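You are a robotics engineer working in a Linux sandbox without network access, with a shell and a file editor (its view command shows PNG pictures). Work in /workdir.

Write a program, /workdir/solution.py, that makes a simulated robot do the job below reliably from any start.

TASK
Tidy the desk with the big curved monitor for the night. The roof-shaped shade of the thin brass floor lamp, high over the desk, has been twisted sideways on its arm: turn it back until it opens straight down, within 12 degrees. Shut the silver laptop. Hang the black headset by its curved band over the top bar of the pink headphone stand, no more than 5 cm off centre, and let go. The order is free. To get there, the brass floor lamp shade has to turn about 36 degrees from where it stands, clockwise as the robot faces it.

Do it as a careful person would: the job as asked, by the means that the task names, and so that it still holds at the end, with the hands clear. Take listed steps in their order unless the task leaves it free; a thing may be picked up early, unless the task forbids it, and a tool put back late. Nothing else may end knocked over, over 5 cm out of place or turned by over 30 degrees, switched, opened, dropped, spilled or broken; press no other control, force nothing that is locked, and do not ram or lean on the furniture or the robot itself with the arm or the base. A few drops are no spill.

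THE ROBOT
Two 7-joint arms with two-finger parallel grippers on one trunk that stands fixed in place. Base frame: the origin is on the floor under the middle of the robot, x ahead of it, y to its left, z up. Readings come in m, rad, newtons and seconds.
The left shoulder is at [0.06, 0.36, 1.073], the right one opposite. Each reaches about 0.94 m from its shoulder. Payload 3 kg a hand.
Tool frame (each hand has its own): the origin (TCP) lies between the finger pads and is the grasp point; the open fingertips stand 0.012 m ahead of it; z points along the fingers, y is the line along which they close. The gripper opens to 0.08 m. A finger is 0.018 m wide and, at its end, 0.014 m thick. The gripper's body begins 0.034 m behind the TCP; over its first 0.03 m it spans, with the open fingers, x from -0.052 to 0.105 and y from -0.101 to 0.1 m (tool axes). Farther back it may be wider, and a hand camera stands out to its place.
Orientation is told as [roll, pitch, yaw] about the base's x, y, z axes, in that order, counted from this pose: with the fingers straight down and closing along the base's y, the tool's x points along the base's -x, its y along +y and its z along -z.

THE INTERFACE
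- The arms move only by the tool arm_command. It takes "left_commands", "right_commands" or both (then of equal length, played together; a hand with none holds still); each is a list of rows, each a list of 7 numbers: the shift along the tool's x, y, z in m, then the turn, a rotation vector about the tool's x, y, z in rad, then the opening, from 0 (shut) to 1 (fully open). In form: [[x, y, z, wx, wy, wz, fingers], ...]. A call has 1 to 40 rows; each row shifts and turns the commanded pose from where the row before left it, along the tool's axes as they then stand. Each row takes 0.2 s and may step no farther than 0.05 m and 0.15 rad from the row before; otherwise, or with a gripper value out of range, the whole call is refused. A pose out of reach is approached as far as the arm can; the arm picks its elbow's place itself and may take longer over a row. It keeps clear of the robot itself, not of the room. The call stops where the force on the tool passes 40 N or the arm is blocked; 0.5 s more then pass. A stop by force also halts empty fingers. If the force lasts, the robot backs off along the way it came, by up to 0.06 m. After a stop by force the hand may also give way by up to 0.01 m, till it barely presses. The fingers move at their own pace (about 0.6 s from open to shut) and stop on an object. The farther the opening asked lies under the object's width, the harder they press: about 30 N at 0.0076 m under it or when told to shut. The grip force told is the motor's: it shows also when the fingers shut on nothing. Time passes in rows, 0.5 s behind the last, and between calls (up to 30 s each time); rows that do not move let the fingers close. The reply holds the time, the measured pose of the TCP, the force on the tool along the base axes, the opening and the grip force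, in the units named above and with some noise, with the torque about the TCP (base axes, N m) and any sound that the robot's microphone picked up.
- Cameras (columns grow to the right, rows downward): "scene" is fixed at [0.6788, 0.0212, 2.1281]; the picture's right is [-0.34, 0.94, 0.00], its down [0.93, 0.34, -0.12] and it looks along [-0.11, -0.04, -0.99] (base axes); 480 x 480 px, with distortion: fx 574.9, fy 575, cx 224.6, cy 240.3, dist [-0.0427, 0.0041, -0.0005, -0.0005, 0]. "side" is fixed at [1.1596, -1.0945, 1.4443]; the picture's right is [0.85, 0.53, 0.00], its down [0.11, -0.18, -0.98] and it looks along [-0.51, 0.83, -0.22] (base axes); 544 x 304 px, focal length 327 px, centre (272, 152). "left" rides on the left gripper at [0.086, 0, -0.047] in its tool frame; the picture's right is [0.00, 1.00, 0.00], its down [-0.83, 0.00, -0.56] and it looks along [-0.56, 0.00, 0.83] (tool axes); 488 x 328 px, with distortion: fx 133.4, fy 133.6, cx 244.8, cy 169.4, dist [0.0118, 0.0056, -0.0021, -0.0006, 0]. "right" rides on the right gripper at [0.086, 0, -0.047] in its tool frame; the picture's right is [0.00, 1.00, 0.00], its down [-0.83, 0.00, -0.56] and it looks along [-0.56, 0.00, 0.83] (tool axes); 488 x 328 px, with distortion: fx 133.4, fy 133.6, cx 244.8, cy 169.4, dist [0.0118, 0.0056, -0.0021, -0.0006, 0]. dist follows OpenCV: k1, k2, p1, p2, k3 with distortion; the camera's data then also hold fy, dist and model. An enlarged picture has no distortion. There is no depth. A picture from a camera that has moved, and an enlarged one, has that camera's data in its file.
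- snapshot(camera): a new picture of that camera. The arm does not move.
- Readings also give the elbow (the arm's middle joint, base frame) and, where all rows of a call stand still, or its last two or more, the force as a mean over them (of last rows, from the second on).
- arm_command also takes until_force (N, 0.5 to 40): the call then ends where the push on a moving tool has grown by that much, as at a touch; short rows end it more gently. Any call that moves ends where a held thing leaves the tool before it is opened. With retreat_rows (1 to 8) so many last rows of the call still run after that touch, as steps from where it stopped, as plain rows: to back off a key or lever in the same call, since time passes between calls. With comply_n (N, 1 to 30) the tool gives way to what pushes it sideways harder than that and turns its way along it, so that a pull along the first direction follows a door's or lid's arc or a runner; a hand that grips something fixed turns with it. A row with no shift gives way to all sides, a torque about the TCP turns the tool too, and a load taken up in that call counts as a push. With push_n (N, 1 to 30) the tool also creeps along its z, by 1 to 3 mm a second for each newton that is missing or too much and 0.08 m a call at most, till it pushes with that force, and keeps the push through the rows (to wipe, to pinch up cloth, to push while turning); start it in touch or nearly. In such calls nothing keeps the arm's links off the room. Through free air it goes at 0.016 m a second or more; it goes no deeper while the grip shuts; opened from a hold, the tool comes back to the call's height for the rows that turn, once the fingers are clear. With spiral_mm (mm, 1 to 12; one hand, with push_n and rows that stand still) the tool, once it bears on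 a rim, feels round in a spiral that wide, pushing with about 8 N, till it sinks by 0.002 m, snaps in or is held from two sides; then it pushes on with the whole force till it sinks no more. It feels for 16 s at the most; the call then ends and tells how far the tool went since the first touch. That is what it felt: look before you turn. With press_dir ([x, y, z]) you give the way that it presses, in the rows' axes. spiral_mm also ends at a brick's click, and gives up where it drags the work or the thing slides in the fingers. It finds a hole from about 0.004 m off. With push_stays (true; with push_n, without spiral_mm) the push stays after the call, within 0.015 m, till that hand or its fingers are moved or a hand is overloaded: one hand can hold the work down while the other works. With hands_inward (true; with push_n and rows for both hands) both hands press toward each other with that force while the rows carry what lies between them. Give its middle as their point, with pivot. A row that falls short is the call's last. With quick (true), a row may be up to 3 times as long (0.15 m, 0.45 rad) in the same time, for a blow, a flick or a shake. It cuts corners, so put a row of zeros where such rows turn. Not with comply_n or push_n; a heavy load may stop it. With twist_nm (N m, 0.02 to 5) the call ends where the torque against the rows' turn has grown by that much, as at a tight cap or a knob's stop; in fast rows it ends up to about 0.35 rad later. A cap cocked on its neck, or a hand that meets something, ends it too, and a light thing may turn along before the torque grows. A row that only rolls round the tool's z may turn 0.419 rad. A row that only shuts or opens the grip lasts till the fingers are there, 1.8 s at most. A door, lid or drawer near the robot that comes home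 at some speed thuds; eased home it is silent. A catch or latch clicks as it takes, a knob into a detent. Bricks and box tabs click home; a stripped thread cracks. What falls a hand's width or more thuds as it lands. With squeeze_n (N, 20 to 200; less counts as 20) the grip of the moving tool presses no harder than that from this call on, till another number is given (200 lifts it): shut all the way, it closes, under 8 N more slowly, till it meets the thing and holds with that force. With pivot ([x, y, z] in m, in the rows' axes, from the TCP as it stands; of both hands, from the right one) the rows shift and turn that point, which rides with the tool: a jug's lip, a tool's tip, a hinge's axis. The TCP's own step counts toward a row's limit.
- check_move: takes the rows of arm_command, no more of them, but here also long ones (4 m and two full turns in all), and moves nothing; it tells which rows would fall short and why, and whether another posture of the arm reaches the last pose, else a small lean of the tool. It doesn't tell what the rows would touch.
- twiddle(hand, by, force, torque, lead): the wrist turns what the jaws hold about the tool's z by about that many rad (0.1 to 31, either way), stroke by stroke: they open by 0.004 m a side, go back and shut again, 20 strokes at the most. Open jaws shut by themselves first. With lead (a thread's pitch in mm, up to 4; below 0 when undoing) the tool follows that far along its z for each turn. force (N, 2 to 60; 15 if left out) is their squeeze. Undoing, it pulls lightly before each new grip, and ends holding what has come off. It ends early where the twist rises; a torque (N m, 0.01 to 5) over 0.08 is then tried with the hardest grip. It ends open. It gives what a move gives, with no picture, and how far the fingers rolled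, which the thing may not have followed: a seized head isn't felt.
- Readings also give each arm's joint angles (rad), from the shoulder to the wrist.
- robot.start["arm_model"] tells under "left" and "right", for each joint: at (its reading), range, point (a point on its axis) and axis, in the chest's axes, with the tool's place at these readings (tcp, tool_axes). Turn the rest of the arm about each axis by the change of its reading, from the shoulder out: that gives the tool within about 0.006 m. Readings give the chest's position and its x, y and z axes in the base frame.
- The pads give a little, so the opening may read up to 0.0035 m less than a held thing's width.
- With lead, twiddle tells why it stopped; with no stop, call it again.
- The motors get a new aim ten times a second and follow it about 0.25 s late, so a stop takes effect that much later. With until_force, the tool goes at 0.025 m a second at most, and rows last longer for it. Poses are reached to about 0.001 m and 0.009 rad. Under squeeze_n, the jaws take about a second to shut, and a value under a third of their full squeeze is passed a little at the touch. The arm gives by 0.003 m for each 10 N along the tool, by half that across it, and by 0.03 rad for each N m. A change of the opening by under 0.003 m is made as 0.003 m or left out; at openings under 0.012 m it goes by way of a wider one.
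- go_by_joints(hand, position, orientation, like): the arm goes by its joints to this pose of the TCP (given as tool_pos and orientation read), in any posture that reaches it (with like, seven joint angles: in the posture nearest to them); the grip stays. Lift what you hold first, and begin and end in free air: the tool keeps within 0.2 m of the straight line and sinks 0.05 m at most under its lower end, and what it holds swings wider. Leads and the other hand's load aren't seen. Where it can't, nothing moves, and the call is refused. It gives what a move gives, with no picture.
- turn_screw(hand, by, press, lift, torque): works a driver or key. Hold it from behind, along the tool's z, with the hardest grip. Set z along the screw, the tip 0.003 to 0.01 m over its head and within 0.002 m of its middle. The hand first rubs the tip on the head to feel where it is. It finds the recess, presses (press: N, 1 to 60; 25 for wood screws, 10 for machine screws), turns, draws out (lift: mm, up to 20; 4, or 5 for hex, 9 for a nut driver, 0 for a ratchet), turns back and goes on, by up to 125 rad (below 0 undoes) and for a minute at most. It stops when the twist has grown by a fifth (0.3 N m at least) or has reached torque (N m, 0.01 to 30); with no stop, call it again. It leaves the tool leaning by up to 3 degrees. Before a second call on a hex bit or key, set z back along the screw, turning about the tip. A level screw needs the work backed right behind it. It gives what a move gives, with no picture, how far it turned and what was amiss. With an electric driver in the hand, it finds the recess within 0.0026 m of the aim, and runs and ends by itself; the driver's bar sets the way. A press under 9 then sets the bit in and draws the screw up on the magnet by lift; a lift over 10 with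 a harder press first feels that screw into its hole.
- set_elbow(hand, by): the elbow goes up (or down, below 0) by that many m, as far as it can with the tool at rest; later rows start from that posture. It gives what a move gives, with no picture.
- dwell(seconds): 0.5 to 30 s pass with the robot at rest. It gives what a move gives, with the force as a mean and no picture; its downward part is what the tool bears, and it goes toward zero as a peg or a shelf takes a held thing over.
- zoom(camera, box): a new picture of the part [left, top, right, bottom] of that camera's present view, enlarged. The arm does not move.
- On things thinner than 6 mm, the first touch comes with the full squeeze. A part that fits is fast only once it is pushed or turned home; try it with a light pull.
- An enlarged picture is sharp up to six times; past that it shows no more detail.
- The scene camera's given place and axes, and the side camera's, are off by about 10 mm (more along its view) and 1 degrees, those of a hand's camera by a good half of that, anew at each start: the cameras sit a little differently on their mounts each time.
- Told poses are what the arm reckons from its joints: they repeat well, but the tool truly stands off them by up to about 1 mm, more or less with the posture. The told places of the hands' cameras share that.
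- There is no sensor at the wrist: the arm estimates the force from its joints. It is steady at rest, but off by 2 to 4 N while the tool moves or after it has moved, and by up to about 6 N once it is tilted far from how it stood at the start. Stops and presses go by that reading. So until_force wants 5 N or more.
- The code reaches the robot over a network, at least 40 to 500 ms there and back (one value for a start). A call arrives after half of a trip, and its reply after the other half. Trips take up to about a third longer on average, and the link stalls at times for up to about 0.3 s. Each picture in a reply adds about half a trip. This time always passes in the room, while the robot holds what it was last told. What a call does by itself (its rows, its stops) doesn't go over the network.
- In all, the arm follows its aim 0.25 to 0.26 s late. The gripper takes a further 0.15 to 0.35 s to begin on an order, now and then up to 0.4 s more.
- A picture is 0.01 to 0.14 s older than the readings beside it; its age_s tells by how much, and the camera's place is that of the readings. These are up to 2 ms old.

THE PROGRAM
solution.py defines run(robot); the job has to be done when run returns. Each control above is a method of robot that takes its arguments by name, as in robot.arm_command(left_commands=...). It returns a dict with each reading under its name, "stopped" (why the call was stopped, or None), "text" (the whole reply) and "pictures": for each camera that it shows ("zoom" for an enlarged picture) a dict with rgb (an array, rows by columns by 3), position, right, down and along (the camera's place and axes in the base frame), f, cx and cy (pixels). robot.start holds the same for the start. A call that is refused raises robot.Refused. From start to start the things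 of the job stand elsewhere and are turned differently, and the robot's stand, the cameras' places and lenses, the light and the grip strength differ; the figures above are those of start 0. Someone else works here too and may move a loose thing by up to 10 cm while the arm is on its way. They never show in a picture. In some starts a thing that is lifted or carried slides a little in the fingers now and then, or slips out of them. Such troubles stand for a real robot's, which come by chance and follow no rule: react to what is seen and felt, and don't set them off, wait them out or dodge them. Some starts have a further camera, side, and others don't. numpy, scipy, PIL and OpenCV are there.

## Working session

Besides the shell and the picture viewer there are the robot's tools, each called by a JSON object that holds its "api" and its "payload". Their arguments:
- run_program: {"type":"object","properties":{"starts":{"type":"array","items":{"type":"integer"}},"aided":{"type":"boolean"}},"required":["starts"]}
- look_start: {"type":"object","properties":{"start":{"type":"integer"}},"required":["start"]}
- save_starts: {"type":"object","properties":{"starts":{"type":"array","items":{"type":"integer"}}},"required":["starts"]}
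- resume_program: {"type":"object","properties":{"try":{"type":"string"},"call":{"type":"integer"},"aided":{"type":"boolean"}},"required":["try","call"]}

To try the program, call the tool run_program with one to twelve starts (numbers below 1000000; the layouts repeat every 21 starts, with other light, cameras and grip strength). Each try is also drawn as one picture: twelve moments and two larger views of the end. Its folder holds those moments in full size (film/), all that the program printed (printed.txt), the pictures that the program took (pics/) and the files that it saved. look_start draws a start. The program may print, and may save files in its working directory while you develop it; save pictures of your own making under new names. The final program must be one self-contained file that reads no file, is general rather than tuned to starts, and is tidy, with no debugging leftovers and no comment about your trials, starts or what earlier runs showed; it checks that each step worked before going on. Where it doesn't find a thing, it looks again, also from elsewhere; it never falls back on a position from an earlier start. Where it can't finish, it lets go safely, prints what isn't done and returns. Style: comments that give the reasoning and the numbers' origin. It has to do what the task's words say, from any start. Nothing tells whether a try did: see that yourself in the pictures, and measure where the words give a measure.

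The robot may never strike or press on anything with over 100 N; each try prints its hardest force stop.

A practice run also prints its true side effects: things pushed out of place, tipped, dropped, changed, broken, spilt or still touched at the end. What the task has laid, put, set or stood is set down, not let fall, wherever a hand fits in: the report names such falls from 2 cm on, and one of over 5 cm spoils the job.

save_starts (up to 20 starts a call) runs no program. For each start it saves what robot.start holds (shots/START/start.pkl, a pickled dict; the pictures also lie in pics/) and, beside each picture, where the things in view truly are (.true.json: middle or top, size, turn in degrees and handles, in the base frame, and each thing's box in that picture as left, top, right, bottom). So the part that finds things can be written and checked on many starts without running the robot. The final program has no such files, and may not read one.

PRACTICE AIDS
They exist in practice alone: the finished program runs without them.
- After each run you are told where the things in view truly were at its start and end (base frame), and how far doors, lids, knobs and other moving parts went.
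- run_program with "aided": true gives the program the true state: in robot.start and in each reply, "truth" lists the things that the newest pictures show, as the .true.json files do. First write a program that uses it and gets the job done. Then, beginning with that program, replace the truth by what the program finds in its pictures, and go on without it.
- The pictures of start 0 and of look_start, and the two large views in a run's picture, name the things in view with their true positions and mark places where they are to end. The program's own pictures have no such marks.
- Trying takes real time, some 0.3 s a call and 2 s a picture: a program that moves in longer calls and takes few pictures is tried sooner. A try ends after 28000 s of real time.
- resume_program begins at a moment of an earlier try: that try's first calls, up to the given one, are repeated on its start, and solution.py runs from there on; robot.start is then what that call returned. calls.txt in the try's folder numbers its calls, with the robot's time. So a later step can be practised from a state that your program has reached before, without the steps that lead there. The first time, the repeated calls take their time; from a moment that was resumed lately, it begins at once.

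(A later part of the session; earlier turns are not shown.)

View /workdir/runs/014_start21/film.png

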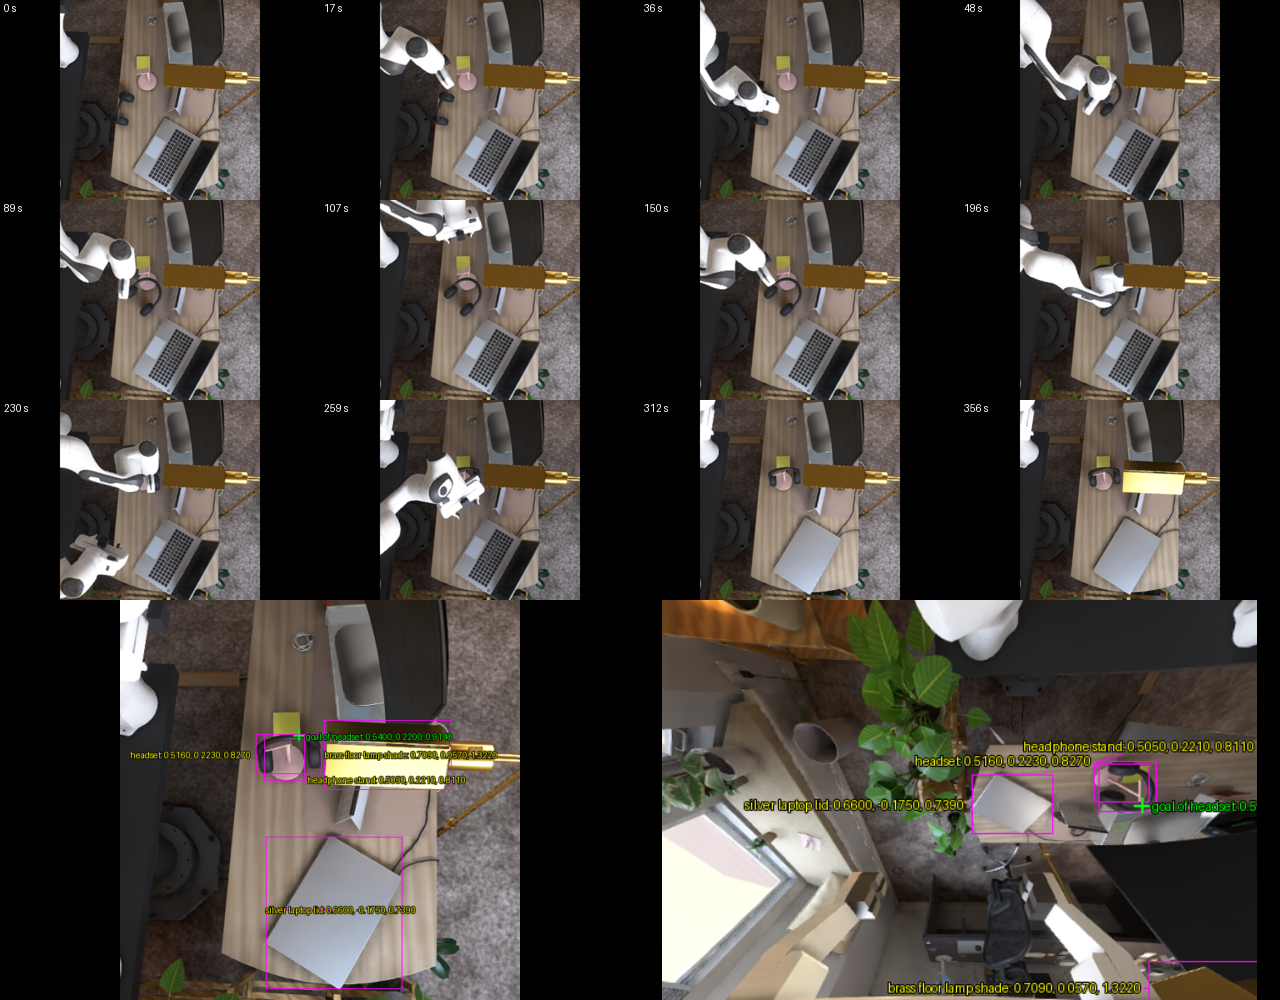

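```bash
cd /workdir && wc -l src/*.py && cat mk.sh && cat src/p1_vision.py
```

```text
   70 src/dev_tail.py
  393 src/p1_vision.py
  201 src/p2_arm.py
  432 src/p3_job.py
 1096 total
#!/bin/bash
# mk.sh [final | extra.py]
cd /workdir
if [ "$1" = final ]; then cat src/p1_vision.py src/p2_arm.py src/p3_job.py > solution.py
else cat src/p1_vision.py src/p2_arm.py src/p3_job.py $1 src/dev_tail.py > solution.py; fi
python3 -m py_compile solution.py && echo built
"""Tidy the desk: level the lamp's shade, hang the headset, shut the laptop.

Things are found by matching the outline of a simple model to the pictures of
the two hand cameras. The same fits also measure how each camera really sits on
its mount, which brings the told error of about 6 mm down to about 1 mm.

Lengths are in metres, angles in radians unless a name or comment says degrees.
The models' dimensions were measured on the things themselves.
"""
import itertools
from collections import namedtuple

import cv2
import numpy as np
from scipy.ndimage import map_coordinates
from scipy.spatial.transform import Rotation

rad = np.radians
UP = np.array([0.0, 0.0, 1.0])
DESK = 0.72     # height of the desk's top; a first guess that the fits refine


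class Trouble(Exception):
    """A step went wrong; the text says how."""


class NotSeen(Trouble):
    """The pictures don't show a thing where it was expected."""


# ------------------------------------------------------------------ geometry

# A pose is an array of these seven numbers; LID only counts for the laptop.
X, Y, Z, ROLL, PITCH, YAW, LID = range(7)


def pose_of(x=0.0, y=0.0, z=0.0, roll=0.0, pitch=0.0, yaw=0.0, lid=0.0):
    return np.array([x, y, z, roll, pitch, yaw, lid], float)


def turn(roll=0.0, pitch=0.0, yaw=0.0):
    return Rotation.from_euler('xyz', [roll, pitch, yaw]).as_matrix()


def frame(place, axes):
    """The 4 x 4 matrix of a frame with that origin and those axes (columns)."""
    matrix = np.eye(4)
    matrix[:3, :3], matrix[:3, 3] = axes, place
    return matrix


def shift(x=0.0, y=0.0, z=0.0):
    return frame([x, y, z], np.eye(3))


def spin(roll=0.0, pitch=0.0, yaw=0.0):
    return frame([0, 0, 0], turn(roll, pitch, yaw))


def frame_of(pose):
    return frame(pose[:3], turn(*pose[ROLL:LID]))


def pose_from(matrix):
    angles = Rotation.from_matrix(matrix[:3, :3]).as_euler('xyz')
    return pose_of(*matrix[:3, 3], *angles)


def seen_from(first, second):
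    """The second frame in the first frame's own coordinates."""
    return np.linalg.inv(first) @ second


def apart(first, second):
    """Distance and angle between two frames."""
    step = seen_from(first, second)
    return np.linalg.norm(step[:3, 3]), Rotation.from_matrix(step[:3, :3]).magnitude()


def wrap(angle, low, period=2 * np.pi):
    return (angle - low) % period + low


FINGERS_DOWN = spin(pitch=np.pi)    # the tool's axes at orientation [0, 0, 0]


# -------------------------------------------------------------------- models
# A model is a list of convex parts, each given by its corner points.

def box(xs, ys, zs):
    return np.array(list(itertools.product(xs, ys, zs)), float)


def lathe(profile, sides=24):
    """A body of revolution about z from its (radius, z) pairs."""
    angles = np.arange(sides) * 2 * np.pi / sides
    return np.array([[r * np.cos(a), r * np.sin(a), z] for r, z in profile for a in angles])


def rounded_box(half, radius):
    ways = np.array([w for w in itertools.product((0, 1), repeat=3) if any(w)], float)
    ways /= np.linalg.norm(ways, axis=1, keepdims=True)
    corner = np.array(half) - radius + radius * ways
    return np.vstack([sign * corner for sign in box(*[(-1, 1)] * 3)])


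RIDGE = np.array([0.0034, 0.0358])      # (y, z) of the upper edge of the shade's left plate
EAVES = np.array([0.0541, -0.0101])     # and of its lower edge


def shade_parts():
    """Origin: the turning axis at the open front end; x runs to the lamp's arm."""
    length, socket_radius, socket_length = 0.191, 0.0228, 0.0745
    plates = [np.array([[x, side * (y + out), z + out]
                        for x in (0, length) for y, z in (RIDGE, EAVES) for out in (-0.0007, 0.0007)])
              for side in (-1, 1)]
    gable = np.array([[length, side * y, z] for y, z in (RIDGE, EAVES) for side in (-1, 1)])
    socket = lathe([(socket_radius, length), (socket_radius, length + socket_length)])[:, [2, 0, 1]]
    return plates + [gable, socket]


def stand_parts():
    """Origin: under the middle of the foot; the top bar rises along x by 28 degrees."""
    foot = lathe([(0.0507, 0), (0.0527, 0.002), (0.0527, 0.008), (0.0507, 0.010)])
    post = lathe([(0.0054, 0.010), (0.0054, 0.168)], 12) + [0.011, 0, 0]
    bar = rounded_box([0.0377, 0.0144, 0.0035], 0.002) @ turn(pitch=rad(-28)).T + [-0.0131, 0, 0.1614]
    return [part @ turn(pitch=rad(-1.4)).T for part in (foot, post, bar)]   # it leans a little


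CUP_RADIUS = 0.042
BAND_RADIUS = 0.0077                    # the band is a round tube
BAND_CENTRE, BAND_WIDE, BAND_HIGH = 0.0535, 0.077, 0.0813   # its middle line is half an ellipse


def band_point(x):
    """The point of the band's middle line that lies x beside its top."""
    return np.array([x, 0, BAND_CENTRE + BAND_HIGH * np.sqrt(1 - (x / BAND_WIDE) ** 2)])


def headset_parts():
    """Origin: midway between the cups; x runs through both, z to the top of the band."""
    half_thick, edge = 0.017, 0.010
    profile = [(CUP_RADIUS - edge + edge * np.cos(a), side * (half_thick - edge + edge * np.sin(a)))
               for side in (-1, 1) for a in np.linspace(0, np.pi / 2, 4)]
    cups = [lathe(profile)[:, [2, 0, 1]] + [side * 0.065, 0, 0] for side in (-1, 1)]
    circle = lathe([(BAND_RADIUS, 0)], 12)
    rings = []
    for a in np.linspace(0, np.pi, 13):
        middle = np.array([BAND_WIDE * np.cos(a), 0, BAND_CENTRE + BAND_HIGH * np.sin(a)])
        outward = np.array([BAND_HIGH * np.cos(a), 0, BAND_WIDE * np.sin(a)])
        rings.append(middle + circle[:, :1] * [0, 1, 0] + circle[:, 1:2] * outward / np.linalg.norm(outward))
    rings = [rings[0] - 0.017 * UP] + rings + [rings[-1] - 0.017 * UP]   # the ends enter the cups
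    return cups + [np.vstack(pair) for pair in zip(rings, rings[1:])]


def open_laptop_parts(lid):
    """Origin: the middle of the hinge; x points to the rear. The screen and the field of keys."""
    screen = box((-0.213, -0.014), (-0.1546, 0.1546), (0.0007,)) @ turn(pitch=lid).T
    keys = box((-0.141, -0.0344), (-0.1405, 0.1405), (-0.0028,))
    return [screen, keys]


COVER_HEIGHT = 0.006    # the lid's outside lies that far from the hinge's axis


def cover_parts(lid):
    """The same laptop once its screen is hidden: the outside of its lid."""
    return [box((-0.2225, -0.001), (-0.1613, 0.1613), (COVER_HEIGHT,)) @ turn(pitch=lid).T]


# The colour tests work on the logarithms of red, green and blue, so that the
# strength of the light drops out of their differences.

def pinkness(r, g, b):
    return 3 * (r - g - 0.8 * np.abs(g - b))    # wood is reddish too, but lacks blue


def brassiness(r, g, b):
    return np.clip(np.minimum(g - b, 3 * (r - g) + 0.2), 0, 0.7)    # yellow, but not leaf green


def darkness(r, g, b):
    return -np.clip((r + g + b) / 3, 3.2, 5.2)  # all below level 25 is black, above 180 light


def silveriness(r, g, b):
    return b - r + 0.5 * g  # bluer and lighter than the wood


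def rigid(parts):
    return lambda lid: parts


# parts(lid) gives the model. An edge counts where colour() drops by contrast.
# grain is the step of the search grid. spread is the prior doubt about each
# number of the pose: small for what the desk fixes, such as the height.
Thing = namedtuple('Thing', 'name parts colour contrast grain spread')

SHADE = Thing('lamp shade', rigid(shade_parts()), brassiness, 0.12, 0.016,
              pose_of(0.03, 0.03, 0.03, 0.5, 0.003, 0.1))
STAND = Thing('headphone stand', rigid(stand_parts()), pinkness, 0.08, 0.008,
              pose_of(0.03, 0.03, 0.001, 0.005, 0.005, 0.3))
HEADSET = Thing('headset', rigid(headset_parts()), darkness, 0.15, 0.008,
                pose_of(0.03, 0.03, 0.001, 0.1, 0.005, 0.3))
LOOSE_HEADSET = HEADSET._replace(spread=pose_of(0.02, 0.02, 0.01, 0.2, 0.1, 0.2))   # held, hung or fallen
LAPTOP = Thing('laptop', open_laptop_parts, darkness, 0.15, 0.016,
               pose_of(0.03, 0.03, 0.001, 0, 0, 0.2, 0.3))
COVER = LAPTOP._replace(parts=cover_parts, colour=silveriness, contrast=0.1)


def corners(thing, pose):
    """All corner points of the model at that pose, in the base frame."""
    return np.vstack(thing.parts(pose[LID])) @ turn(*pose[ROLL:LID]).T + pose[:3]


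def middle_of(thing, pose):
    points = corners(thing, pose)
    return (points.min(0) + points.max(0)) / 2


# -------------------------------------------------------------------- vision

HANDS = ('left', 'right')
Fit = namedtuple('Fit', 'thing pose support')   # support: share of the outline found, per view


def camera_frame(picture):
    """The told frame of a camera: x to the right, y down, z along its view."""
    axes = np.array([picture['right'], picture['down'], picture['along']], float).T
    return frame(picture['position'], Rotation.from_matrix(axes).as_matrix())


class View:
    """An enlarged, and thus undistorted, picture from one hand's camera."""

    def __init__(self, picture, hand):
        self.camera = camera_frame(picture)
        self.focal = picture['f']
        # The told centre counts from the picture's corner, arrays from the first pixel's middle.
        self.centre = np.array([picture['cx'], picture['cy']]) - 0.5
        self.size = np.array(picture['rgb'].shape[1::-1])
        self.slot = slice(6 * HANDS.index(hand), 6 * HANDS.index(hand) + 6)
        self.rgb = cv2.GaussianBlur(picture['rgb'].astype(np.float32), (0, 0), 0.7)

    def colour(self, thing):
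        return thing.colour(*np.log(self.rgb + 8).transpose(2, 0, 1))   # the 8 tames grain in the dark

    def project(self, points, mounts):
        """Pixels of points, allowing for the camera's shift and turn on its mount."""
        error = mounts[self.slot]
        local = (points - self.camera[:3, 3]) @ self.camera[:3, :3] - error[:3]
        local = local @ cv2.Rodrigues(error[3:])[0]
        return self.focal * local[..., :2] / np.maximum(local[..., 2:], 0.01) + self.centre

    def pixels_per_metre(self, point):
        return self.focal / max((point - self.camera[:3, 3]) @ self.camera[:3, 2], 0.05)

    def holds(self, pixels):
        return ((pixels > 2) & (pixels < self.size - 3)).all(-1)


class Outline:
    """Samples along a model's silhouette in one view, each tied to an edge of the model."""

    def __init__(self, thing, pose, view, mounts, spacing=4.0):
        pixels = view.project(corners(thing, pose), mounts)
        bounds = np.cumsum([0] + [len(part) for part in thing.parts(pose[LID])])
        covered = np.zeros(view.size[::-1], np.uint8)
        samples = []
        for low, high in zip(bounds, bounds[1:]):
            hull = low + cv2.convexHull(pixels[low:high].astype(np.float32), returnPoints=False).ravel()
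            cv2.fillConvexPoly(covered, np.round(8 * pixels[hull]).astype(np.int32), 1, shift=3)
            following = np.roll(hull, -1)
            sides = pixels[following] - pixels[hull]
            lengths = np.linalg.norm(sides, axis=1) + 1e-9
            run = np.r_[0, np.cumsum(lengths)]
            along = np.arange(spacing / 2, min(run[-1], 5000), spacing)
            side = np.searchsorted(run, along) - 1
            samples.append((hull[side], following[side], ((along - run[side]) / lengths[side])[:, None],
                            sides[side][:, ::-1] * [1, -1] / lengths[side, None]))
        self.first, self.second, self.share, self.normals = map(np.concatenate, zip(*samples))
        # Samples that lie on another part are not on the silhouette.
        spots = self.between(pixels)
        outside = np.round(spots + 2.5 * self.normals).astype(int).clip(0, view.size - 1)
        self.keep(view.holds(spots) & (covered[outside[:, 1], outside[:, 0]] == 0))
        self.pixels = self.between(pixels)

    def between(self, values):
        return values[self.first] * (1 - self.share) + values[self.second] * self.share

    def keep(self, chosen):
        self.first, self.second = self.first[chosen], self.second[chosen]
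        self.share, self.normals = self.share[chosen], self.normals[chosen]


def nearest_edges(colour, outline, reach):
    """Offset (pixels, outward) and strength of the best drop of colour across each sample."""
    # Wide windows at long reach overlook thin lines, such as those between the keys.
    window = int(max(3, reach * 0.8))
    count = int(2 * reach) + 1
    offsets = np.arange(-count - window, count + window + 1) / 2
    spots = outline.pixels[:, None] + offsets[:, None] * outline.normals[:, None]
    values = map_coordinates(colour, [spots[..., 1], spots[..., 0]], order=1, mode='nearest')
    sums = np.c_[np.zeros(len(values)), np.cumsum(values, 1)]
    at = np.arange(window, len(offsets) - window)
    drop = (sums[:, at] - sums[:, at - window] - sums[:, at + window + 1] + sums[:, at + 1]) / window
    offsets = offsets[at]
    best = 1 + (drop * (1 - 0.4 * (offsets / reach) ** 2))[:, 1:-1].argmax(1)   # near edges first
    before, peak, after = (drop[np.arange(len(best)), best + k] for k in (-1, 0, 1))
    fraction = np.clip((after - before) / np.maximum(4 * peak - 2 * before - 2 * after, 1e-6), -1, 1)
    return offsets[best] + fraction / 2, peak


class Eyes:
    """Finds and measures things in views, and learns the cameras' mounts on the way."""

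    def __init__(self):
        self.mounts = np.zeros(12)      # per hand: shift and turn of the camera, in its own axes
        self.doubt = np.diag(([0.005, 0.005, 0.01] + [0.008] * 3) * 2) ** 2   # their told size

    def fit(self, thing, guess, views, reach=0.02, learn=False):
        """Pull the model from the guess onto the edges that lie within reach of its outline."""
        colours = [view.colour(thing) for view in views]
        prior = np.r_[guess, self.mounts]
        stiffness = np.zeros((19, 19))
        stiffness[:7, :7] = np.diag(1 / np.maximum(thing.spread, 1e-6) ** 2)
        stiffness[7:, 7:] = np.linalg.inv(self.doubt)
        state = prior.copy()
        reaches = [reach * 0.7 ** k for k in range(12) if reach * 0.7 ** k > 0.002] + [0.002] * 2
        for reach in reaches:
            matches = [self.match(thing, state, view, colour, reach) for view, colour in zip(views, colours)]
            for _ in range(2):
                normal, pull = stiffness.copy(), stiffness @ (prior - state)
                for misses, weigh, _ in matches:
                    miss = misses(state)
                    slopes = np.array([(misses(state + 1e-5 * axis) - miss) / 1e-5 for axis in np.eye(19)])
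                    normal += slopes * weigh(miss) @ slopes.T
                    pull -= slopes * weigh(miss) @ miss
                state += np.linalg.solve(normal, pull)
        support = np.array([self.match(thing, state, view, colour, 0.004)[2]
                            for view, colour in zip(views, colours)])
        if learn and support.min() > 0.5:
            # Errors of the models don't average out, hence the floor under the doubt.
            self.mounts = state[7:]
            self.doubt = np.linalg.inv(normal)[7:, 7:] + np.diag(([0.0004] * 3 + [0.001] * 3) * 2) ** 2
        return Fit(thing, state[:7], support)

    @staticmethod
    def match(thing, state, view, colour, reach):
        """Pair the outline with edges: their misses for any state, their weights, and the support."""
        scale = view.pixels_per_metre(middle_of(thing, state[:7]))
        reach = max(2.0, reach * scale)
        outline = Outline(thing, state[:7], view, state[7:])
        offsets, strengths = nearest_edges(colour, outline, reach)
        found = strengths > thing.contrast
        support = np.sum(found & (np.abs(offsets) < max(1.2, 0.0018 * scale))) / max(len(found), 30)
        edges = (outline.pixels + offsets[:, None] * outline.normals)[found]
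        outline.keep(found)

        def misses(state):
            pixels = outline.between(view.project(corners(thing, state[:7]), state[7:]))
            return ((pixels - edges) * outline.normals).sum(1)

        def weigh(miss):
            # Cauchy weights ignore stray edges. Neighbours err alike, so that a
            # whole view counts as no more than 40 independent samples.
            noise = max(0.7, reach / 4)
            return min(1, 40 / max(len(miss), 1)) / (noise ** 2 + miss ** 2)

        return misses, weigh, support

    def search(self, thing, guesses, views, offsets=np.zeros((1, 3))):
        """Try each guess at each offset, and fit those whose outlines follow the colour best."""
        slopes = []
        for view in views:
            # So blurred, an edge is still felt from the nearest node of the grid.
            blur = max(1.0, 0.6 * thing.grain * view.pixels_per_metre(np.mean(guesses, 0)[:3]))
            smooth = cv2.GaussianBlur(view.colour(thing), (0, 0), blur)
            slopes.append(np.dstack(np.gradient(smooth)[::-1]) * blur / thing.contrast)
        ranked = []
        for guess in guesses:
            points, scores = corners(thing, guess), np.zeros(len(offsets))
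            for view, slope in zip(views, slopes):
                outline = Outline(thing, guess, view, self.mounts)
                outline.keep(slice(None, None, 1 + len(outline.share) // 60))
                pixels = view.project(outline.between(points) + offsets[:, None], self.mounts)
                cells = np.round(pixels).astype(int).clip(0, view.size - 1)
                drops = -(slope[cells[..., 1], cells[..., 0]] * outline.normals).sum(-1)
                scores += (np.tanh(drops) * view.holds(pixels)).sum(1) / max(len(outline.share), 30)
            ranked.append((scores.max(), guess + pose_of(*offsets[scores.argmax()])))
        ranked.sort(key=lambda entry: -entry[0])
        fits = [self.fit(thing, pose, views, 1.5 * thing.grain) for _, pose in ranked[:4]]
        return max(fits, key=lambda fit: fit.support.mean())
```

```bash
cd /workdir && cat src/p2_arm.py
```

```text
# ---------------------------------------------------------------------- arms

FULL_GAP = 0.08


def tool_frame(x, y, z, pitch=0.0, yaw=0.0):
    """A tool pose, its angles counted from fingers straight down."""
    return shift(x, y, z) @ spin(pitch=pitch, yaw=yaw) @ FINGERS_DOWN


class Arm:
    """One arm with its gripper and camera, moved by frames of the tool."""

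    def __init__(self, robot, hand):
        self.robot, self.hand = robot, hand
        self.reply = robot.start
        self.opening = min(FULL_GAP, self.gap)  # the gap that the following rows ask for
        self.lens = robot.start['pictures'][hand]
        self.camera = seen_from(self.tool, camera_frame(self.lens))

    @property
    def tool(self):
        return (frame(self.reply[self.hand + '_tool_pos'], turn(*self.reply[self.hand + '_orientation']))
                @ FINGERS_DOWN)

    @property
    def gap(self):
        return self.reply[self.hand + '_finger_gap']

    def play(self, rows, **options):
        """Play rows, 40 a call; tells why they were stopped, if they were."""
        rows = [[*map(float, row), float(self.opening / FULL_GAP)] for row in rows]
        for first in range(0, len(rows), 40):
            try:
                self.reply = self.robot.arm_command(**{self.hand + '_commands': rows[first:first + 40]},
                                                    **options)
            except self.robot.Refused as refusal:
                raise Trouble(f'a move was refused: {refusal}') from refusal
            if self.reply['stopped']:
                return self.reply['stopped']
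        return None

    def move(self, *goals, step=0.04, **options):
        """Head straight from goal to goal, by one step a row; tells why it was stopped, if it was."""
        rows, here = [], self.tool
        for goal in goals:
            way = seen_from(here, goal)
            rotation = Rotation.from_matrix(way[:3, :3]).as_rotvec()
            length, angle = apart(here, goal)
            # A row may turn 0.15 rad; slow moves turn slowly too.
            count = int(np.ceil(max(length / step, angle / min(0.14, 4 * step), 1)))
            rows += [[*Rotation.from_rotvec(-k * rotation / count).apply(way[:3, 3] / count),
                      *rotation / count] for k in range(count)]
            here = goal
        return self.play(rows, **options)

    def go(self, *goals, exact=True, **options):
        """Move through the goals. A stop is trouble; if exact, so is an end out of reach."""
        stopped = self.move(*goals, **options)
        if exact and not stopped and apart(self.tool, goals[-1])[0] > 0.003:
            # Rows count from the commanded pose, which a push leaves ahead of the real one.
            stopped = self.move(goals[-1], **options)
        if stopped:
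            raise Trouble(f'the {self.hand} hand was stopped: {stopped}')
        distance, angle = apart(self.tool, goals[-1])
        if exact and (distance > 0.008 or angle > 0.06):
            raise Trouble(f'the {self.hand} hand fell {distance:.3f} m and {angle:.2f} rad short')

    def grip(self, opening, **options):
        self.opening = opening
        self.play([[0] * 6], **options)

    def let_go(self, back=0.11):
        """Open by 8 mm a side and draw back along the fingers, which frees them from any hold."""
        self.grip(min(FULL_GAP, self.gap + 0.016))
        self.move(self.tool @ shift(z=-back), step=0.02)

    def viewpoint(self, target, yaw, tilt, distance):
        """The tool pose whose camera sees target from that distance, heading and tilt off vertical."""
        # The camera looks 34 degrees past the fingers. Aimed 10 degrees beyond
        # the target, it keeps the target clear of the fingers in the picture.
        axes = tool_frame(0, 0, 0, rad(24) - tilt, yaw)[:3, :3]
        sight = turn(pitch=-tilt, yaw=yaw) @ -UP
        return frame(target - distance * sight - axes @ self.camera[:3, 3], axes)

    def look(self, points, margin=0.0):
        """A view of the points, with a margin round them, from where the hand is."""
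        points = (points[:, None] + margin * np.vstack([np.eye(3), -np.eye(3)])).reshape(-1, 3)
        camera = self.tool @ self.camera
        local = (points - camera[:3, 3]) @ camera[:3, :3]
        pixels = self.lens['f'] * local[:, :2] / np.maximum(local[:, 2:], 0.01)
        pixels = (pixels + [self.lens['cx'], self.lens['cy']]).clip(0, self.lens['rgb'].shape[1::-1])
        if np.ptp(pixels, axis=0).min() < 8:
            raise Trouble(f'the {self.hand} camera has no view of the place')
        part = [int(edge) for edge in (*pixels.min(0), *pixels.max(0))]
        try:
            return View(self.robot.zoom(camera=self.hand, box=part)['pictures']['zoom'], self.hand)
        except self.robot.Refused as refusal:
            raise Trouble(f'a picture was refused: {refusal}') from refusal


# ------------------------------------------------------------ finding things

def grid(*axes):
    return np.array(list(itertools.product(*axes)), float)


def steps(low, high, step):
    return np.arange(low, high + step / 2, step)


# Places of the left and the right hand from which to look for things: at the desk's
# front edge, above all that stands on it and short of the lamp. They rest at the first.
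LOOKOUTS = [((0.30, 0.22, 1.35), (0.30, -0.42, 1.35)),
            ((0.30, 0.02, 1.20), (0.32, -0.32, 1.20)),
            ((0.32, 0.42, 1.20), (0.28, -0.10, 1.30))]
# What the arms can reach on and over the desk.
DESK_SPACE = box((0.20, 0.95), (-0.55, 0.55), (DESK, DESK + 0.2))
LAMP_SPACE = box((0.45, 0.95), (-0.35, 0.35), (1.15, 1.45))
# Support from which a fit is worth a closer look, counts as the thing, and ends a search.
LIKELY, FOUND, CERTAIN = 0.3, 0.5, 0.75


class Rig:
    """Both arms with their cameras: finds things and measures them."""

    def __init__(self, robot):
        self.left, self.right = Arm(robot, 'left'), Arm(robot, 'right')
        self.eyes = Eyes()
        self.overhead = LAMP_SPACE  # the box that the wrists keep out of: the shade's, once seen

    def rest(self):
        for arm, place in zip((self.left, self.right), LOOKOUTS[0]):
            arm.opening = FULL_GAP
            if np.max(apart(arm.tool, tool_frame(*place))) > 0.02:
                arm.go(tool_frame(*place), exact=False)

    def sightings(self, kinds, space):
        """Rough fits from one pair of lookouts after another; kinds are (thing, attitudes) to try."""
        aloft = space is LAMP_SPACE
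        axes = 3 if aloft else 2
        # Tiles of 0.2 m are small enough for one outline to serve all over them.
        tiles = grid(*[steps(low + 0.08, high, 0.2) for low, high in zip(space.min(0), space.max(0))][:axes])
        for lookouts in LOOKOUTS:
            self.rest()
            for arm, place in zip((self.left, self.right), lookouts):
                arm.go(tool_frame(*place, pitch=rad(-45 if aloft else 0)), exact=False)
            views = [arm.look(space) for arm in (self.left, self.right)]
            self.rest()
            fits = []
            for thing, attitudes in kinds:
                span = steps(-0.1, 0.1, thing.grain)
                guesses = [attitude + pose_of(*tile) for attitude in attitudes for tile in tiles]
                fits.append(self.eyes.search(thing, guesses, views, grid(span, span, span if aloft else [0])))
                if fits[-1].support.mean() > CERTAIN:
                    break
            best = max(fits, key=lambda fit: fit.support.mean())
            if best.support.mean() > LIKELY:
                yield best

    def locate(self, kinds, space, arm, sights):
        """Search for a thing with both cameras, then measure it from close by with one."""
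        for rough in self.sightings(kinds, space):
            try:
                return self.measure(rough.thing, rough.pose, arm, sights)
            except NotSeen:
                continue
        raise NotSeen(f'the {kinds[0][0].name} was not found')

    def face(self, arm, target, heading, tilt, distance):
        """Go to a viewpoint (degrees), leaning back as far as it takes to clear the lamp."""
        for lean in range(tilt, tilt + 41, 4):
            tool = arm.viewpoint(target, rad(heading), rad(lean), distance)
            # Hand and wrist reach 0.28 m behind the TCP and 0.11 m round that line.
            spine = tool[:3, 3] - np.outer(steps(0.04, 0.24, 0.05), tool[:3, 2])
            nearest = spine.clip(self.overhead.min(0), self.overhead.max(0))
            if np.linalg.norm(spine - nearest, axis=1).min() > 0.14:
                return arm.go(tool, exact=False)
        raise NotSeen('the lamp is in the way of a closer look')

    def measure(self, thing, pose, arm, sights):
        """The pose of a thing from views on several sides; sights are (heading, tilt, distance)."""
        views = []
        for sight in sights:
            self.face(arm, middle_of(thing, pose), *sight)
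            views.append(arm.look(corners(thing, pose), margin=0.025))
        fit = self.eyes.fit(thing, pose, views, learn=True)
        if fit.support.mean() < FOUND:
            raise NotSeen(f'the {thing.name} is not where it was taken to be')
        return fit.pose

    def confirm(self, thing, guesses, arms):
        """Look again from where the hands are, since things get moved, or slide in the fingers."""
        views = [arm.look(np.vstack([corners(thing, guess) for guess in guesses]), margin=0.02)
                 for arm in arms]
        fit = self.eyes.search(thing, guesses, views)
        if fit.support.mean() < FOUND:
            raise NotSeen(f'the {thing.name} is no longer where it was')
        return fit.pose
```

```bash
cd /workdir && sed -n 1,330p src/p3_job.py
```

```text
# ------------------------------------------------------------------ the lamp

class LampJob:
    """Turns the shade level with the left hand."""

    KINDS = [(SHADE, [pose_of(roll=rad(roll)) for roll in (-36, 0, 36)])]
    SIGHTS = [(-35, 70, 0.36), (12, 70, 0.36), (-8, 95, 0.34)]
    LEVEL = rad(5)  # well inside the 12 degrees asked for; the fit is good to 1

    def __init__(self, rig):
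        self.rig, self.arm = rig, rig.left

    def spot(self):
        """A rough look is enough to keep the wrists off the shade while they work under it."""
        for rough in self.rig.sightings(self.KINDS, LAMP_SPACE):
            if rough.support.mean() > FOUND:
                self.rig.overhead = corners(SHADE, rough.pose)
                return

    def do(self):
        shade = self.rig.locate(self.KINDS, LAMP_SPACE, self.arm, self.SIGHTS)
        if abs(shade[ROLL]) > self.LEVEL:
            self.twist(shade)
            shade[ROLL] = 0
            shade = self.rig.measure(SHADE, shade, self.arm, self.SIGHTS[::-1])
        if abs(shade[ROLL]) > self.LEVEL:
            raise Trouble(f'the shade is {np.degrees(shade[ROLL]):.0f} degrees off')

    def twist(self, shade):
        """Pinch the front end of the left plate, far from bulb and switch, and roll about the axis."""
        arm = self.arm
        slope = (RIDGE - EAVES) / np.linalg.norm(RIDGE - EAVES)
        pinch = EAVES + 0.022 * slope   # low enough for the inner finger to clear the other plate

        def hold(roll, depth):
            pose = pose_of(*shade[:3], roll, shade[PITCH], shade[YAW])
            return (frame_of(pose) @ shift(depth, *pinch) @ spin(roll=np.arctan2(-slope[0], slope[1]))
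                    @ tool_frame(0, 0, 0, pitch=rad(-90)))

        arm.opening = 0.04
        arm.go(hold(shade[ROLL], -0.09))
        try:
            arm.go(hold(shade[ROLL], 0.012), step=0.015, until_force=12)
            arm.grip(0)
            if not 0.0005 < arm.gap < 0.005:    # the sheet reads 0.002
                raise Trouble('the fingers missed the shade')
            # Whether it followed is for the pictures to say.
            arm.move(*[hold(roll, 0.012) for roll in np.linspace(shade[ROLL], 0, 13)[1:]])
        finally:
            arm.let_go()
            arm.opening = FULL_GAP


# --------------------------------------------------------------- the headset

def rolled(headset, roll):
    """The headset's pose once it has rolled on its cups to that lean."""
    travel = turn(yaw=headset[YAW]) @ [0, CUP_RADIUS * (headset[ROLL] - roll), 0]
    return pose_of(*headset[:3] + travel, roll, headset[PITCH], headset[YAW])


def pinch_frame(headset, along):
    """Fingers straight down, closing across the band at that distance from its top."""
    here, onward = ((frame_of(headset) @ [*band_point(x), 1])[:3] for x in (along, along + 0.001))
    # The pads reach 0.01 m either way; 2 mm deep leaves more room for a slide.
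    return tool_frame(*here - 0.002 * UP, yaw=np.arctan2(*(onward - here)[1::-1]))


class HeadsetJob:
    """Hangs the headset with the left hand, while the right camera watches from the side."""

    STANDING = DESK + CUP_RADIUS
    STAND_KINDS = [(STAND, [pose_of(z=DESK + 0.001, yaw=rad(yaw)) for yaw in range(-180, 180, 45)])]
    STAND_SIGHTS = [(35, 35, 0.36), (0, 24, 0.36), (-70, 35, 0.34)]
    SIGHTS = [(0, 14, 0.38), (-70, 22, 0.38)]
    # The bar slopes, so the band only stays on it lengthwise, borne by both its ends. That
    # puts the headset's origin here in the stand's frame, the cups 0.014 m over the desk.
    HUNG = np.array([0.0095, 0.0, 0.056])
    PINCH = 0.028   # so far from the band's top, the fingers pass the bar's high end by 9 mm
    # Stations on the way there (x, distance beside the stand, z): where the headset, 0.092 m
    # in radius, has room to turn; just short of the bar; and over it, clear of both its ends.
    ROUTE = [(-0.03, 0.14, 0.072), (0.006, 0.04, 0.072), (0.006, 0.0, 0.072)]
    CAGE = 0.022    # at this gap the band is free to roll and slide, but cannot fall over

    def __init__(self, rig):
        self.rig, self.arm, self.watcher = rig, rig.left, rig.right
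        self.stand = None
        self.held = None    # the headset's frame in the tool's
        self.hung = None    # its pose when last seen on the stand
        # Something beside a lying band may bar the fingers, so each try takes another spot.
        self.spots = itertools.cycle((0.0, -0.035, 0.035))

    # ---- the whole step

    def do(self):
        if self.hung is not None and self.still_hangs():
            return
        self.stand = self.rig.locate(self.STAND_KINDS, DESK_SPACE, self.arm, self.STAND_SIGHTS)
        headset = self.find_headset()
        if not self.hangs(headset):
            try:
                self.pick(headset)
                self.carry()
                headset = self.hook_on()
            except Trouble:
                self.give_up_hold()
                raise
            headset = self.rig.measure(LOOSE_HEADSET, headset, self.arm, self.SIGHTS)
            if not self.hangs(headset):
                raise Trouble('the headset did not stay on the bar')
        self.hung = headset

    def still_hangs(self):
        headset, self.hung = self.hung, None
        try:
            self.stand = self.rig.measure(STAND, self.stand, self.arm, self.STAND_SIGHTS[::2])
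            return self.hangs(self.rig.measure(LOOSE_HEADSET, headset, self.arm, self.SIGHTS))
        except NotSeen:
            return False

    def hangs(self, headset):
        """The band's top is over the bar (0.029 m wide), and the cups are off the desk."""
        there = seen_from(frame_of(self.stand), frame_of(headset))
        top = there @ [*band_point(0), 1]
        return abs(top[0]) < 0.03 and abs(top[1]) < 0.014 and there[2, 3] > self.HUNG[2] - 0.007

    def find_headset(self):
        upright = [pose_of(z=self.STANDING, yaw=rad(yaw)) for yaw in range(0, 180, 12)]
        # Fallen, it lies at 104 degrees, with the band's top on the desk, or leans on something.
        others = [pose_of(z=self.STANDING, roll=rad(roll), yaw=rad(yaw))
                  for roll in (25, 50, 75, 102) for yaw in range(0, 360, 15)]
        others.append(pose_of(z=self.stand[Z] + self.HUNG[2], yaw=self.stand[YAW]))
        headset = self.rig.locate([(HEADSET, upright), (LOOSE_HEADSET, upright + others)],
                                  DESK_SPACE, self.arm, self.SIGHTS)
        # It looks the same half a turn on. Take the way round that suits the wrist's range.
        if wrap(headset[YAW], rad(-135)) > rad(45):
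            headset = pose_from(frame_of(headset) @ spin(yaw=np.pi))
        return headset

    # ---- what is in the hand

    @property
    def headset(self):
        return pose_from(self.arm.tool @ self.held)

    def tool_for(self, headset_frame):
        return headset_frame @ np.linalg.inv(self.held)

    def holding(self):
        return self.arm.opening == 0 and 0.012 < self.arm.gap < 0.02    # the band reads 0.016

    def close_on(self, headset, **options):
        self.held = seen_from(self.arm.tool, frame_of(headset))
        self.arm.grip(0, **options)
        if not self.holding():
            raise Trouble('the fingers missed the band')

    def check_hold(self, arms, rolls=(0,)):
        """See how the headset now sits in the fingers; tells how far it has moved in them."""
        if not self.holding():
            raise Trouble('the headset slipped out of the fingers')
        # It swings about the pads' centre, or rolls about the band.
        guesses = [pose_from(self.arm.tool @ spin(roll, rad(swing)) @ self.held)
                   for roll in rolls for swing in range(-18, 19, 6)]
        before = self.held
        self.held = seen_from(self.arm.tool, frame_of(self.rig.confirm(LOOSE_HEADSET, guesses, arms)))
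        return apart(before, self.held)[0]

    def well_held(self):
        distance, angle = apart(np.linalg.inv(self.held), pinch_frame(pose_of(), self.PINCH))
        return distance < 0.007 and angle < rad(12)

    # ---- picking it up

    def pick(self, headset):
        arm = self.arm
        fallen = abs(headset[ROLL]) > rad(35)
        along = next(self.spots) if fallen else self.PINCH
        arm.opening = 0.036
        # Look on the way down, last with the fingertips 0.01 m over a standing band.
        for height, step in ((DESK + 0.25, 0.04), (DESK + 0.208, 0.015)):
            above = pinch_frame(headset, along)
            above[2, 3] = height
            arm.go(above, step=step)
            headset = self.rig.confirm(HEADSET, [headset], [arm])
        pinch = pinch_frame(headset, along)
        # Over a lying band, this ends with the fingertips on the desk.
        if arm.move(shift(z=arm.tool[2, 3] - pinch[2, 3]) @ pinch, pinch, step=0.004, until_force=8):
            arm.move(shift(z=0.001) @ arm.tool)
        self.close_on(headset, squeeze_n=20 if fallen else 200)
        if fallen:
            self.raise_band(headset)
        else:
            self.check_hold([arm])
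        if not self.well_held():
            self.regrip()

    def raise_band(self, headset):
        """Lift a fallen band: it rolls between lightly shut pads, and the cups come under it."""
        place = 0.4 * self.arm.tool[:2, 3] + 0.6 * headset[:2]  # stay over the ground that it covers
        self.arm.go(frame([*place, DESK + 0.185], self.arm.tool[:3, :3]), step=0.01)
        self.check_hold([self.arm], np.linspace(0, headset[ROLL], 13))

    def set_down(self):
        """Lower both cups onto the desk and loosen the fingers; tells the headset's pose."""
        level = self.headset
        level[Z], level[PITCH] = max(level[Z], self.STANDING), 0
        self.arm.go(self.tool_for(frame_of(level)), step=0.01)
        level[Z] = self.STANDING - 0.005
        self.arm.move(self.tool_for(frame_of(level)), step=0.002, until_force=6)
        self.arm.grip(self.CAGE)
        return self.headset

    def regrip(self):
        """Stand the headset up within the loosened fingers, and take it anew at the right spot."""
        headset = self.rig.confirm(LOOSE_HEADSET, [self.set_down()], [self.arm])
        for _ in range(4):
            along = (np.linalg.inv(frame_of(headset)) @ self.arm.tool)[0, 3].clip(-0.05, 0.05)
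            if abs(headset[ROLL]) < rad(4) and abs(along - self.PINCH) < 0.003:
                break
            # Follow the arc of its lean, and then the arch of its band.
            way = [pinch_frame(rolled(headset, roll), along) for roll in np.linspace(headset[ROLL], 0, 5)]
            headset = rolled(headset, 0)
            way += [pinch_frame(headset, x) for x in np.linspace(along, self.PINCH, 4)[1:]]
            self.arm.go(*way, step=0.008)
            guesses = [rolled(headset, rad(roll)) for roll in (-10, 0, 10)]
            headset = self.rig.confirm(LOOSE_HEADSET, guesses, [self.arm])
        self.arm.go(pinch_frame(headset, self.PINCH), step=0.008)
        self.close_on(headset, squeeze_n=200)
        self.check_hold([self.arm])
        if not self.well_held():
            raise Trouble('the band sits badly in the fingers')

    def give_up_hold(self):
        """Set a held headset down clear of the stand, and take the hand away."""
        if self.holding():
            try:
                self.step_aside()
                self.set_down()
            except Trouble as trouble:
                print('While setting the headset down:', trouble)
        self.arm.let_go(back=max(0.0, DESK + 0.25 - self.arm.tool[2, 3]))

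    # ---- taking it to the stand

    def at_stand(self, x, y, z):
        """The tool pose that holds the headset upright at that place in the stand's frame."""
        return self.tool_for(frame_of(pose_of(*self.stand[:3], yaw=self.stand[YAW])) @ shift(x, y, z))

    def step_aside(self):
        """Take the headset sideways out of the stand's way, if need be; tells its side."""
        _, y, z = turn(yaw=self.stand[YAW]).T @ (self.headset[:3] - self.stand[:3])
        _, room, height = self.ROUTE[0]
        side = 1 if y > 0.02 else -1    # from over the bar, go to where the desk is free
        if abs(y) < room - 0.005:
            # Near the stand the cups have to clear its foot, and the band its bar.
            raised = shift(z=max(0.0, height - z) if abs(y) < 0.1 else 0.0) @ self.arm.tool
            self.arm.go(raised, shift(*turn(yaw=self.stand[YAW]) @ [0, side * room - y, 0]) @ raised, step=0.01)
        return side

    def lift(self):
        # Should it slip now, it topples the way it leans: away from the desk's front edge.
        headset = self.headset
        leaning = self.tool_for(frame_of(rolled(headset, rad(10) * np.sin(headset[YAW]))))
        self.arm.go(leaning, shift(z=0.016) @ leaning, step=0.01)

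    def carry(self):
        """From station to station, going on only when headset and stand are where they should be."""
        arms = [self.arm, self.watcher]
        self.lift()
        self.check_hold([self.arm])
        side, station = self.step_aside(), 0
        for _ in range(15):
            x, beside, z = self.ROUTE[station]
            self.arm.go(self.at_stand(x, side * beside, z), step=0.02)
            if station == 0:
                self.rig.face(self.watcher, self.stand[:3] + [0, -0.07, 0.11], 72, 60, 0.48)
            slide = self.check_hold(arms)
            if station < len(self.ROUTE) - 1 and self.check_stand(arms) > 0.005:
                side, station = self.step_aside(), 0
            elif station == 0 and not self.well_held():
                self.regrip()
                self.lift()
            elif slide < 0.004:
                station += 1
                if station == len(self.ROUTE):
                    return
        raise Trouble('the headset keeps sliding in the fingers')

    def check_stand(self, arms):
        """See where the stand now is; tells how far it has been moved."""
        before = self.stand
        try:
            self.stand = self.rig.confirm(STAND, [before], arms)
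        except NotSeen:
            views = [arm.look(corners(STAND, before), margin=0.13) for arm in arms]
            span = steps(-0.12, 0.12, STAND.grain)
            guesses = [before + pose_of(yaw=rad(yaw)) for yaw in range(-180, 180, 30)]
            rough = self.rig.eyes.search(STAND, guesses, views, grid(span, span, [0]))
            self.stand = self.rig.confirm(STAND, [rough.pose], arms)
        return np.linalg.norm(self.stand[:3] - before[:3])

    def hook_on(self):
        """Lower the band until the bar bears it, and let go; tells where the headset is."""
        self.arm.go(self.at_stand(*self.HUNG + 0.008 * UP), step=0.005)
        self.arm.move(self.at_stand(*self.HUNG - 0.006 * UP), step=0.002, until_force=6)
        headset = self.headset
        self.arm.grip(self.CAGE)    # it settles between the fingers before they leave
        self.arm.grip(0.05)
        self.arm.go(shift(z=0.07) @ self.arm.tool, step=0.02)
        self.watcher.go(tool_frame(*LOOKOUTS[0][1]), exact=False)
        return headset


# ---------------------------------------------------------------- the laptop

class LaptopJob:
    """Shuts the laptop with the right hand."""

    KINDS = [(thing, [pose_of(z=DESK + 0.016, yaw=rad(yaw), lid=rad(lid))
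                      for yaw in range(-72, 73, 8) for lid in lids])
             for thing, lids in ((LAPTOP, (80, 92, 104, 116, 128)), (COVER, (0, 20, 40)))]
    SIGHTS = [(-50, 42, 0.42), (-15, 50, 0.46), (25, 32, 0.46)]
    COVER_SIGHTS = [(40, 30, 0.42), (-20, 35, 0.42)]
    # Pushed from behind, an upright lid would shove the laptop over the desk. From
    # this angle on, the push goes mostly into the desk.
    TIPPED = rad(52)
    SHUT = rad(1.5)     # the fit gives the angle to half a degree
```

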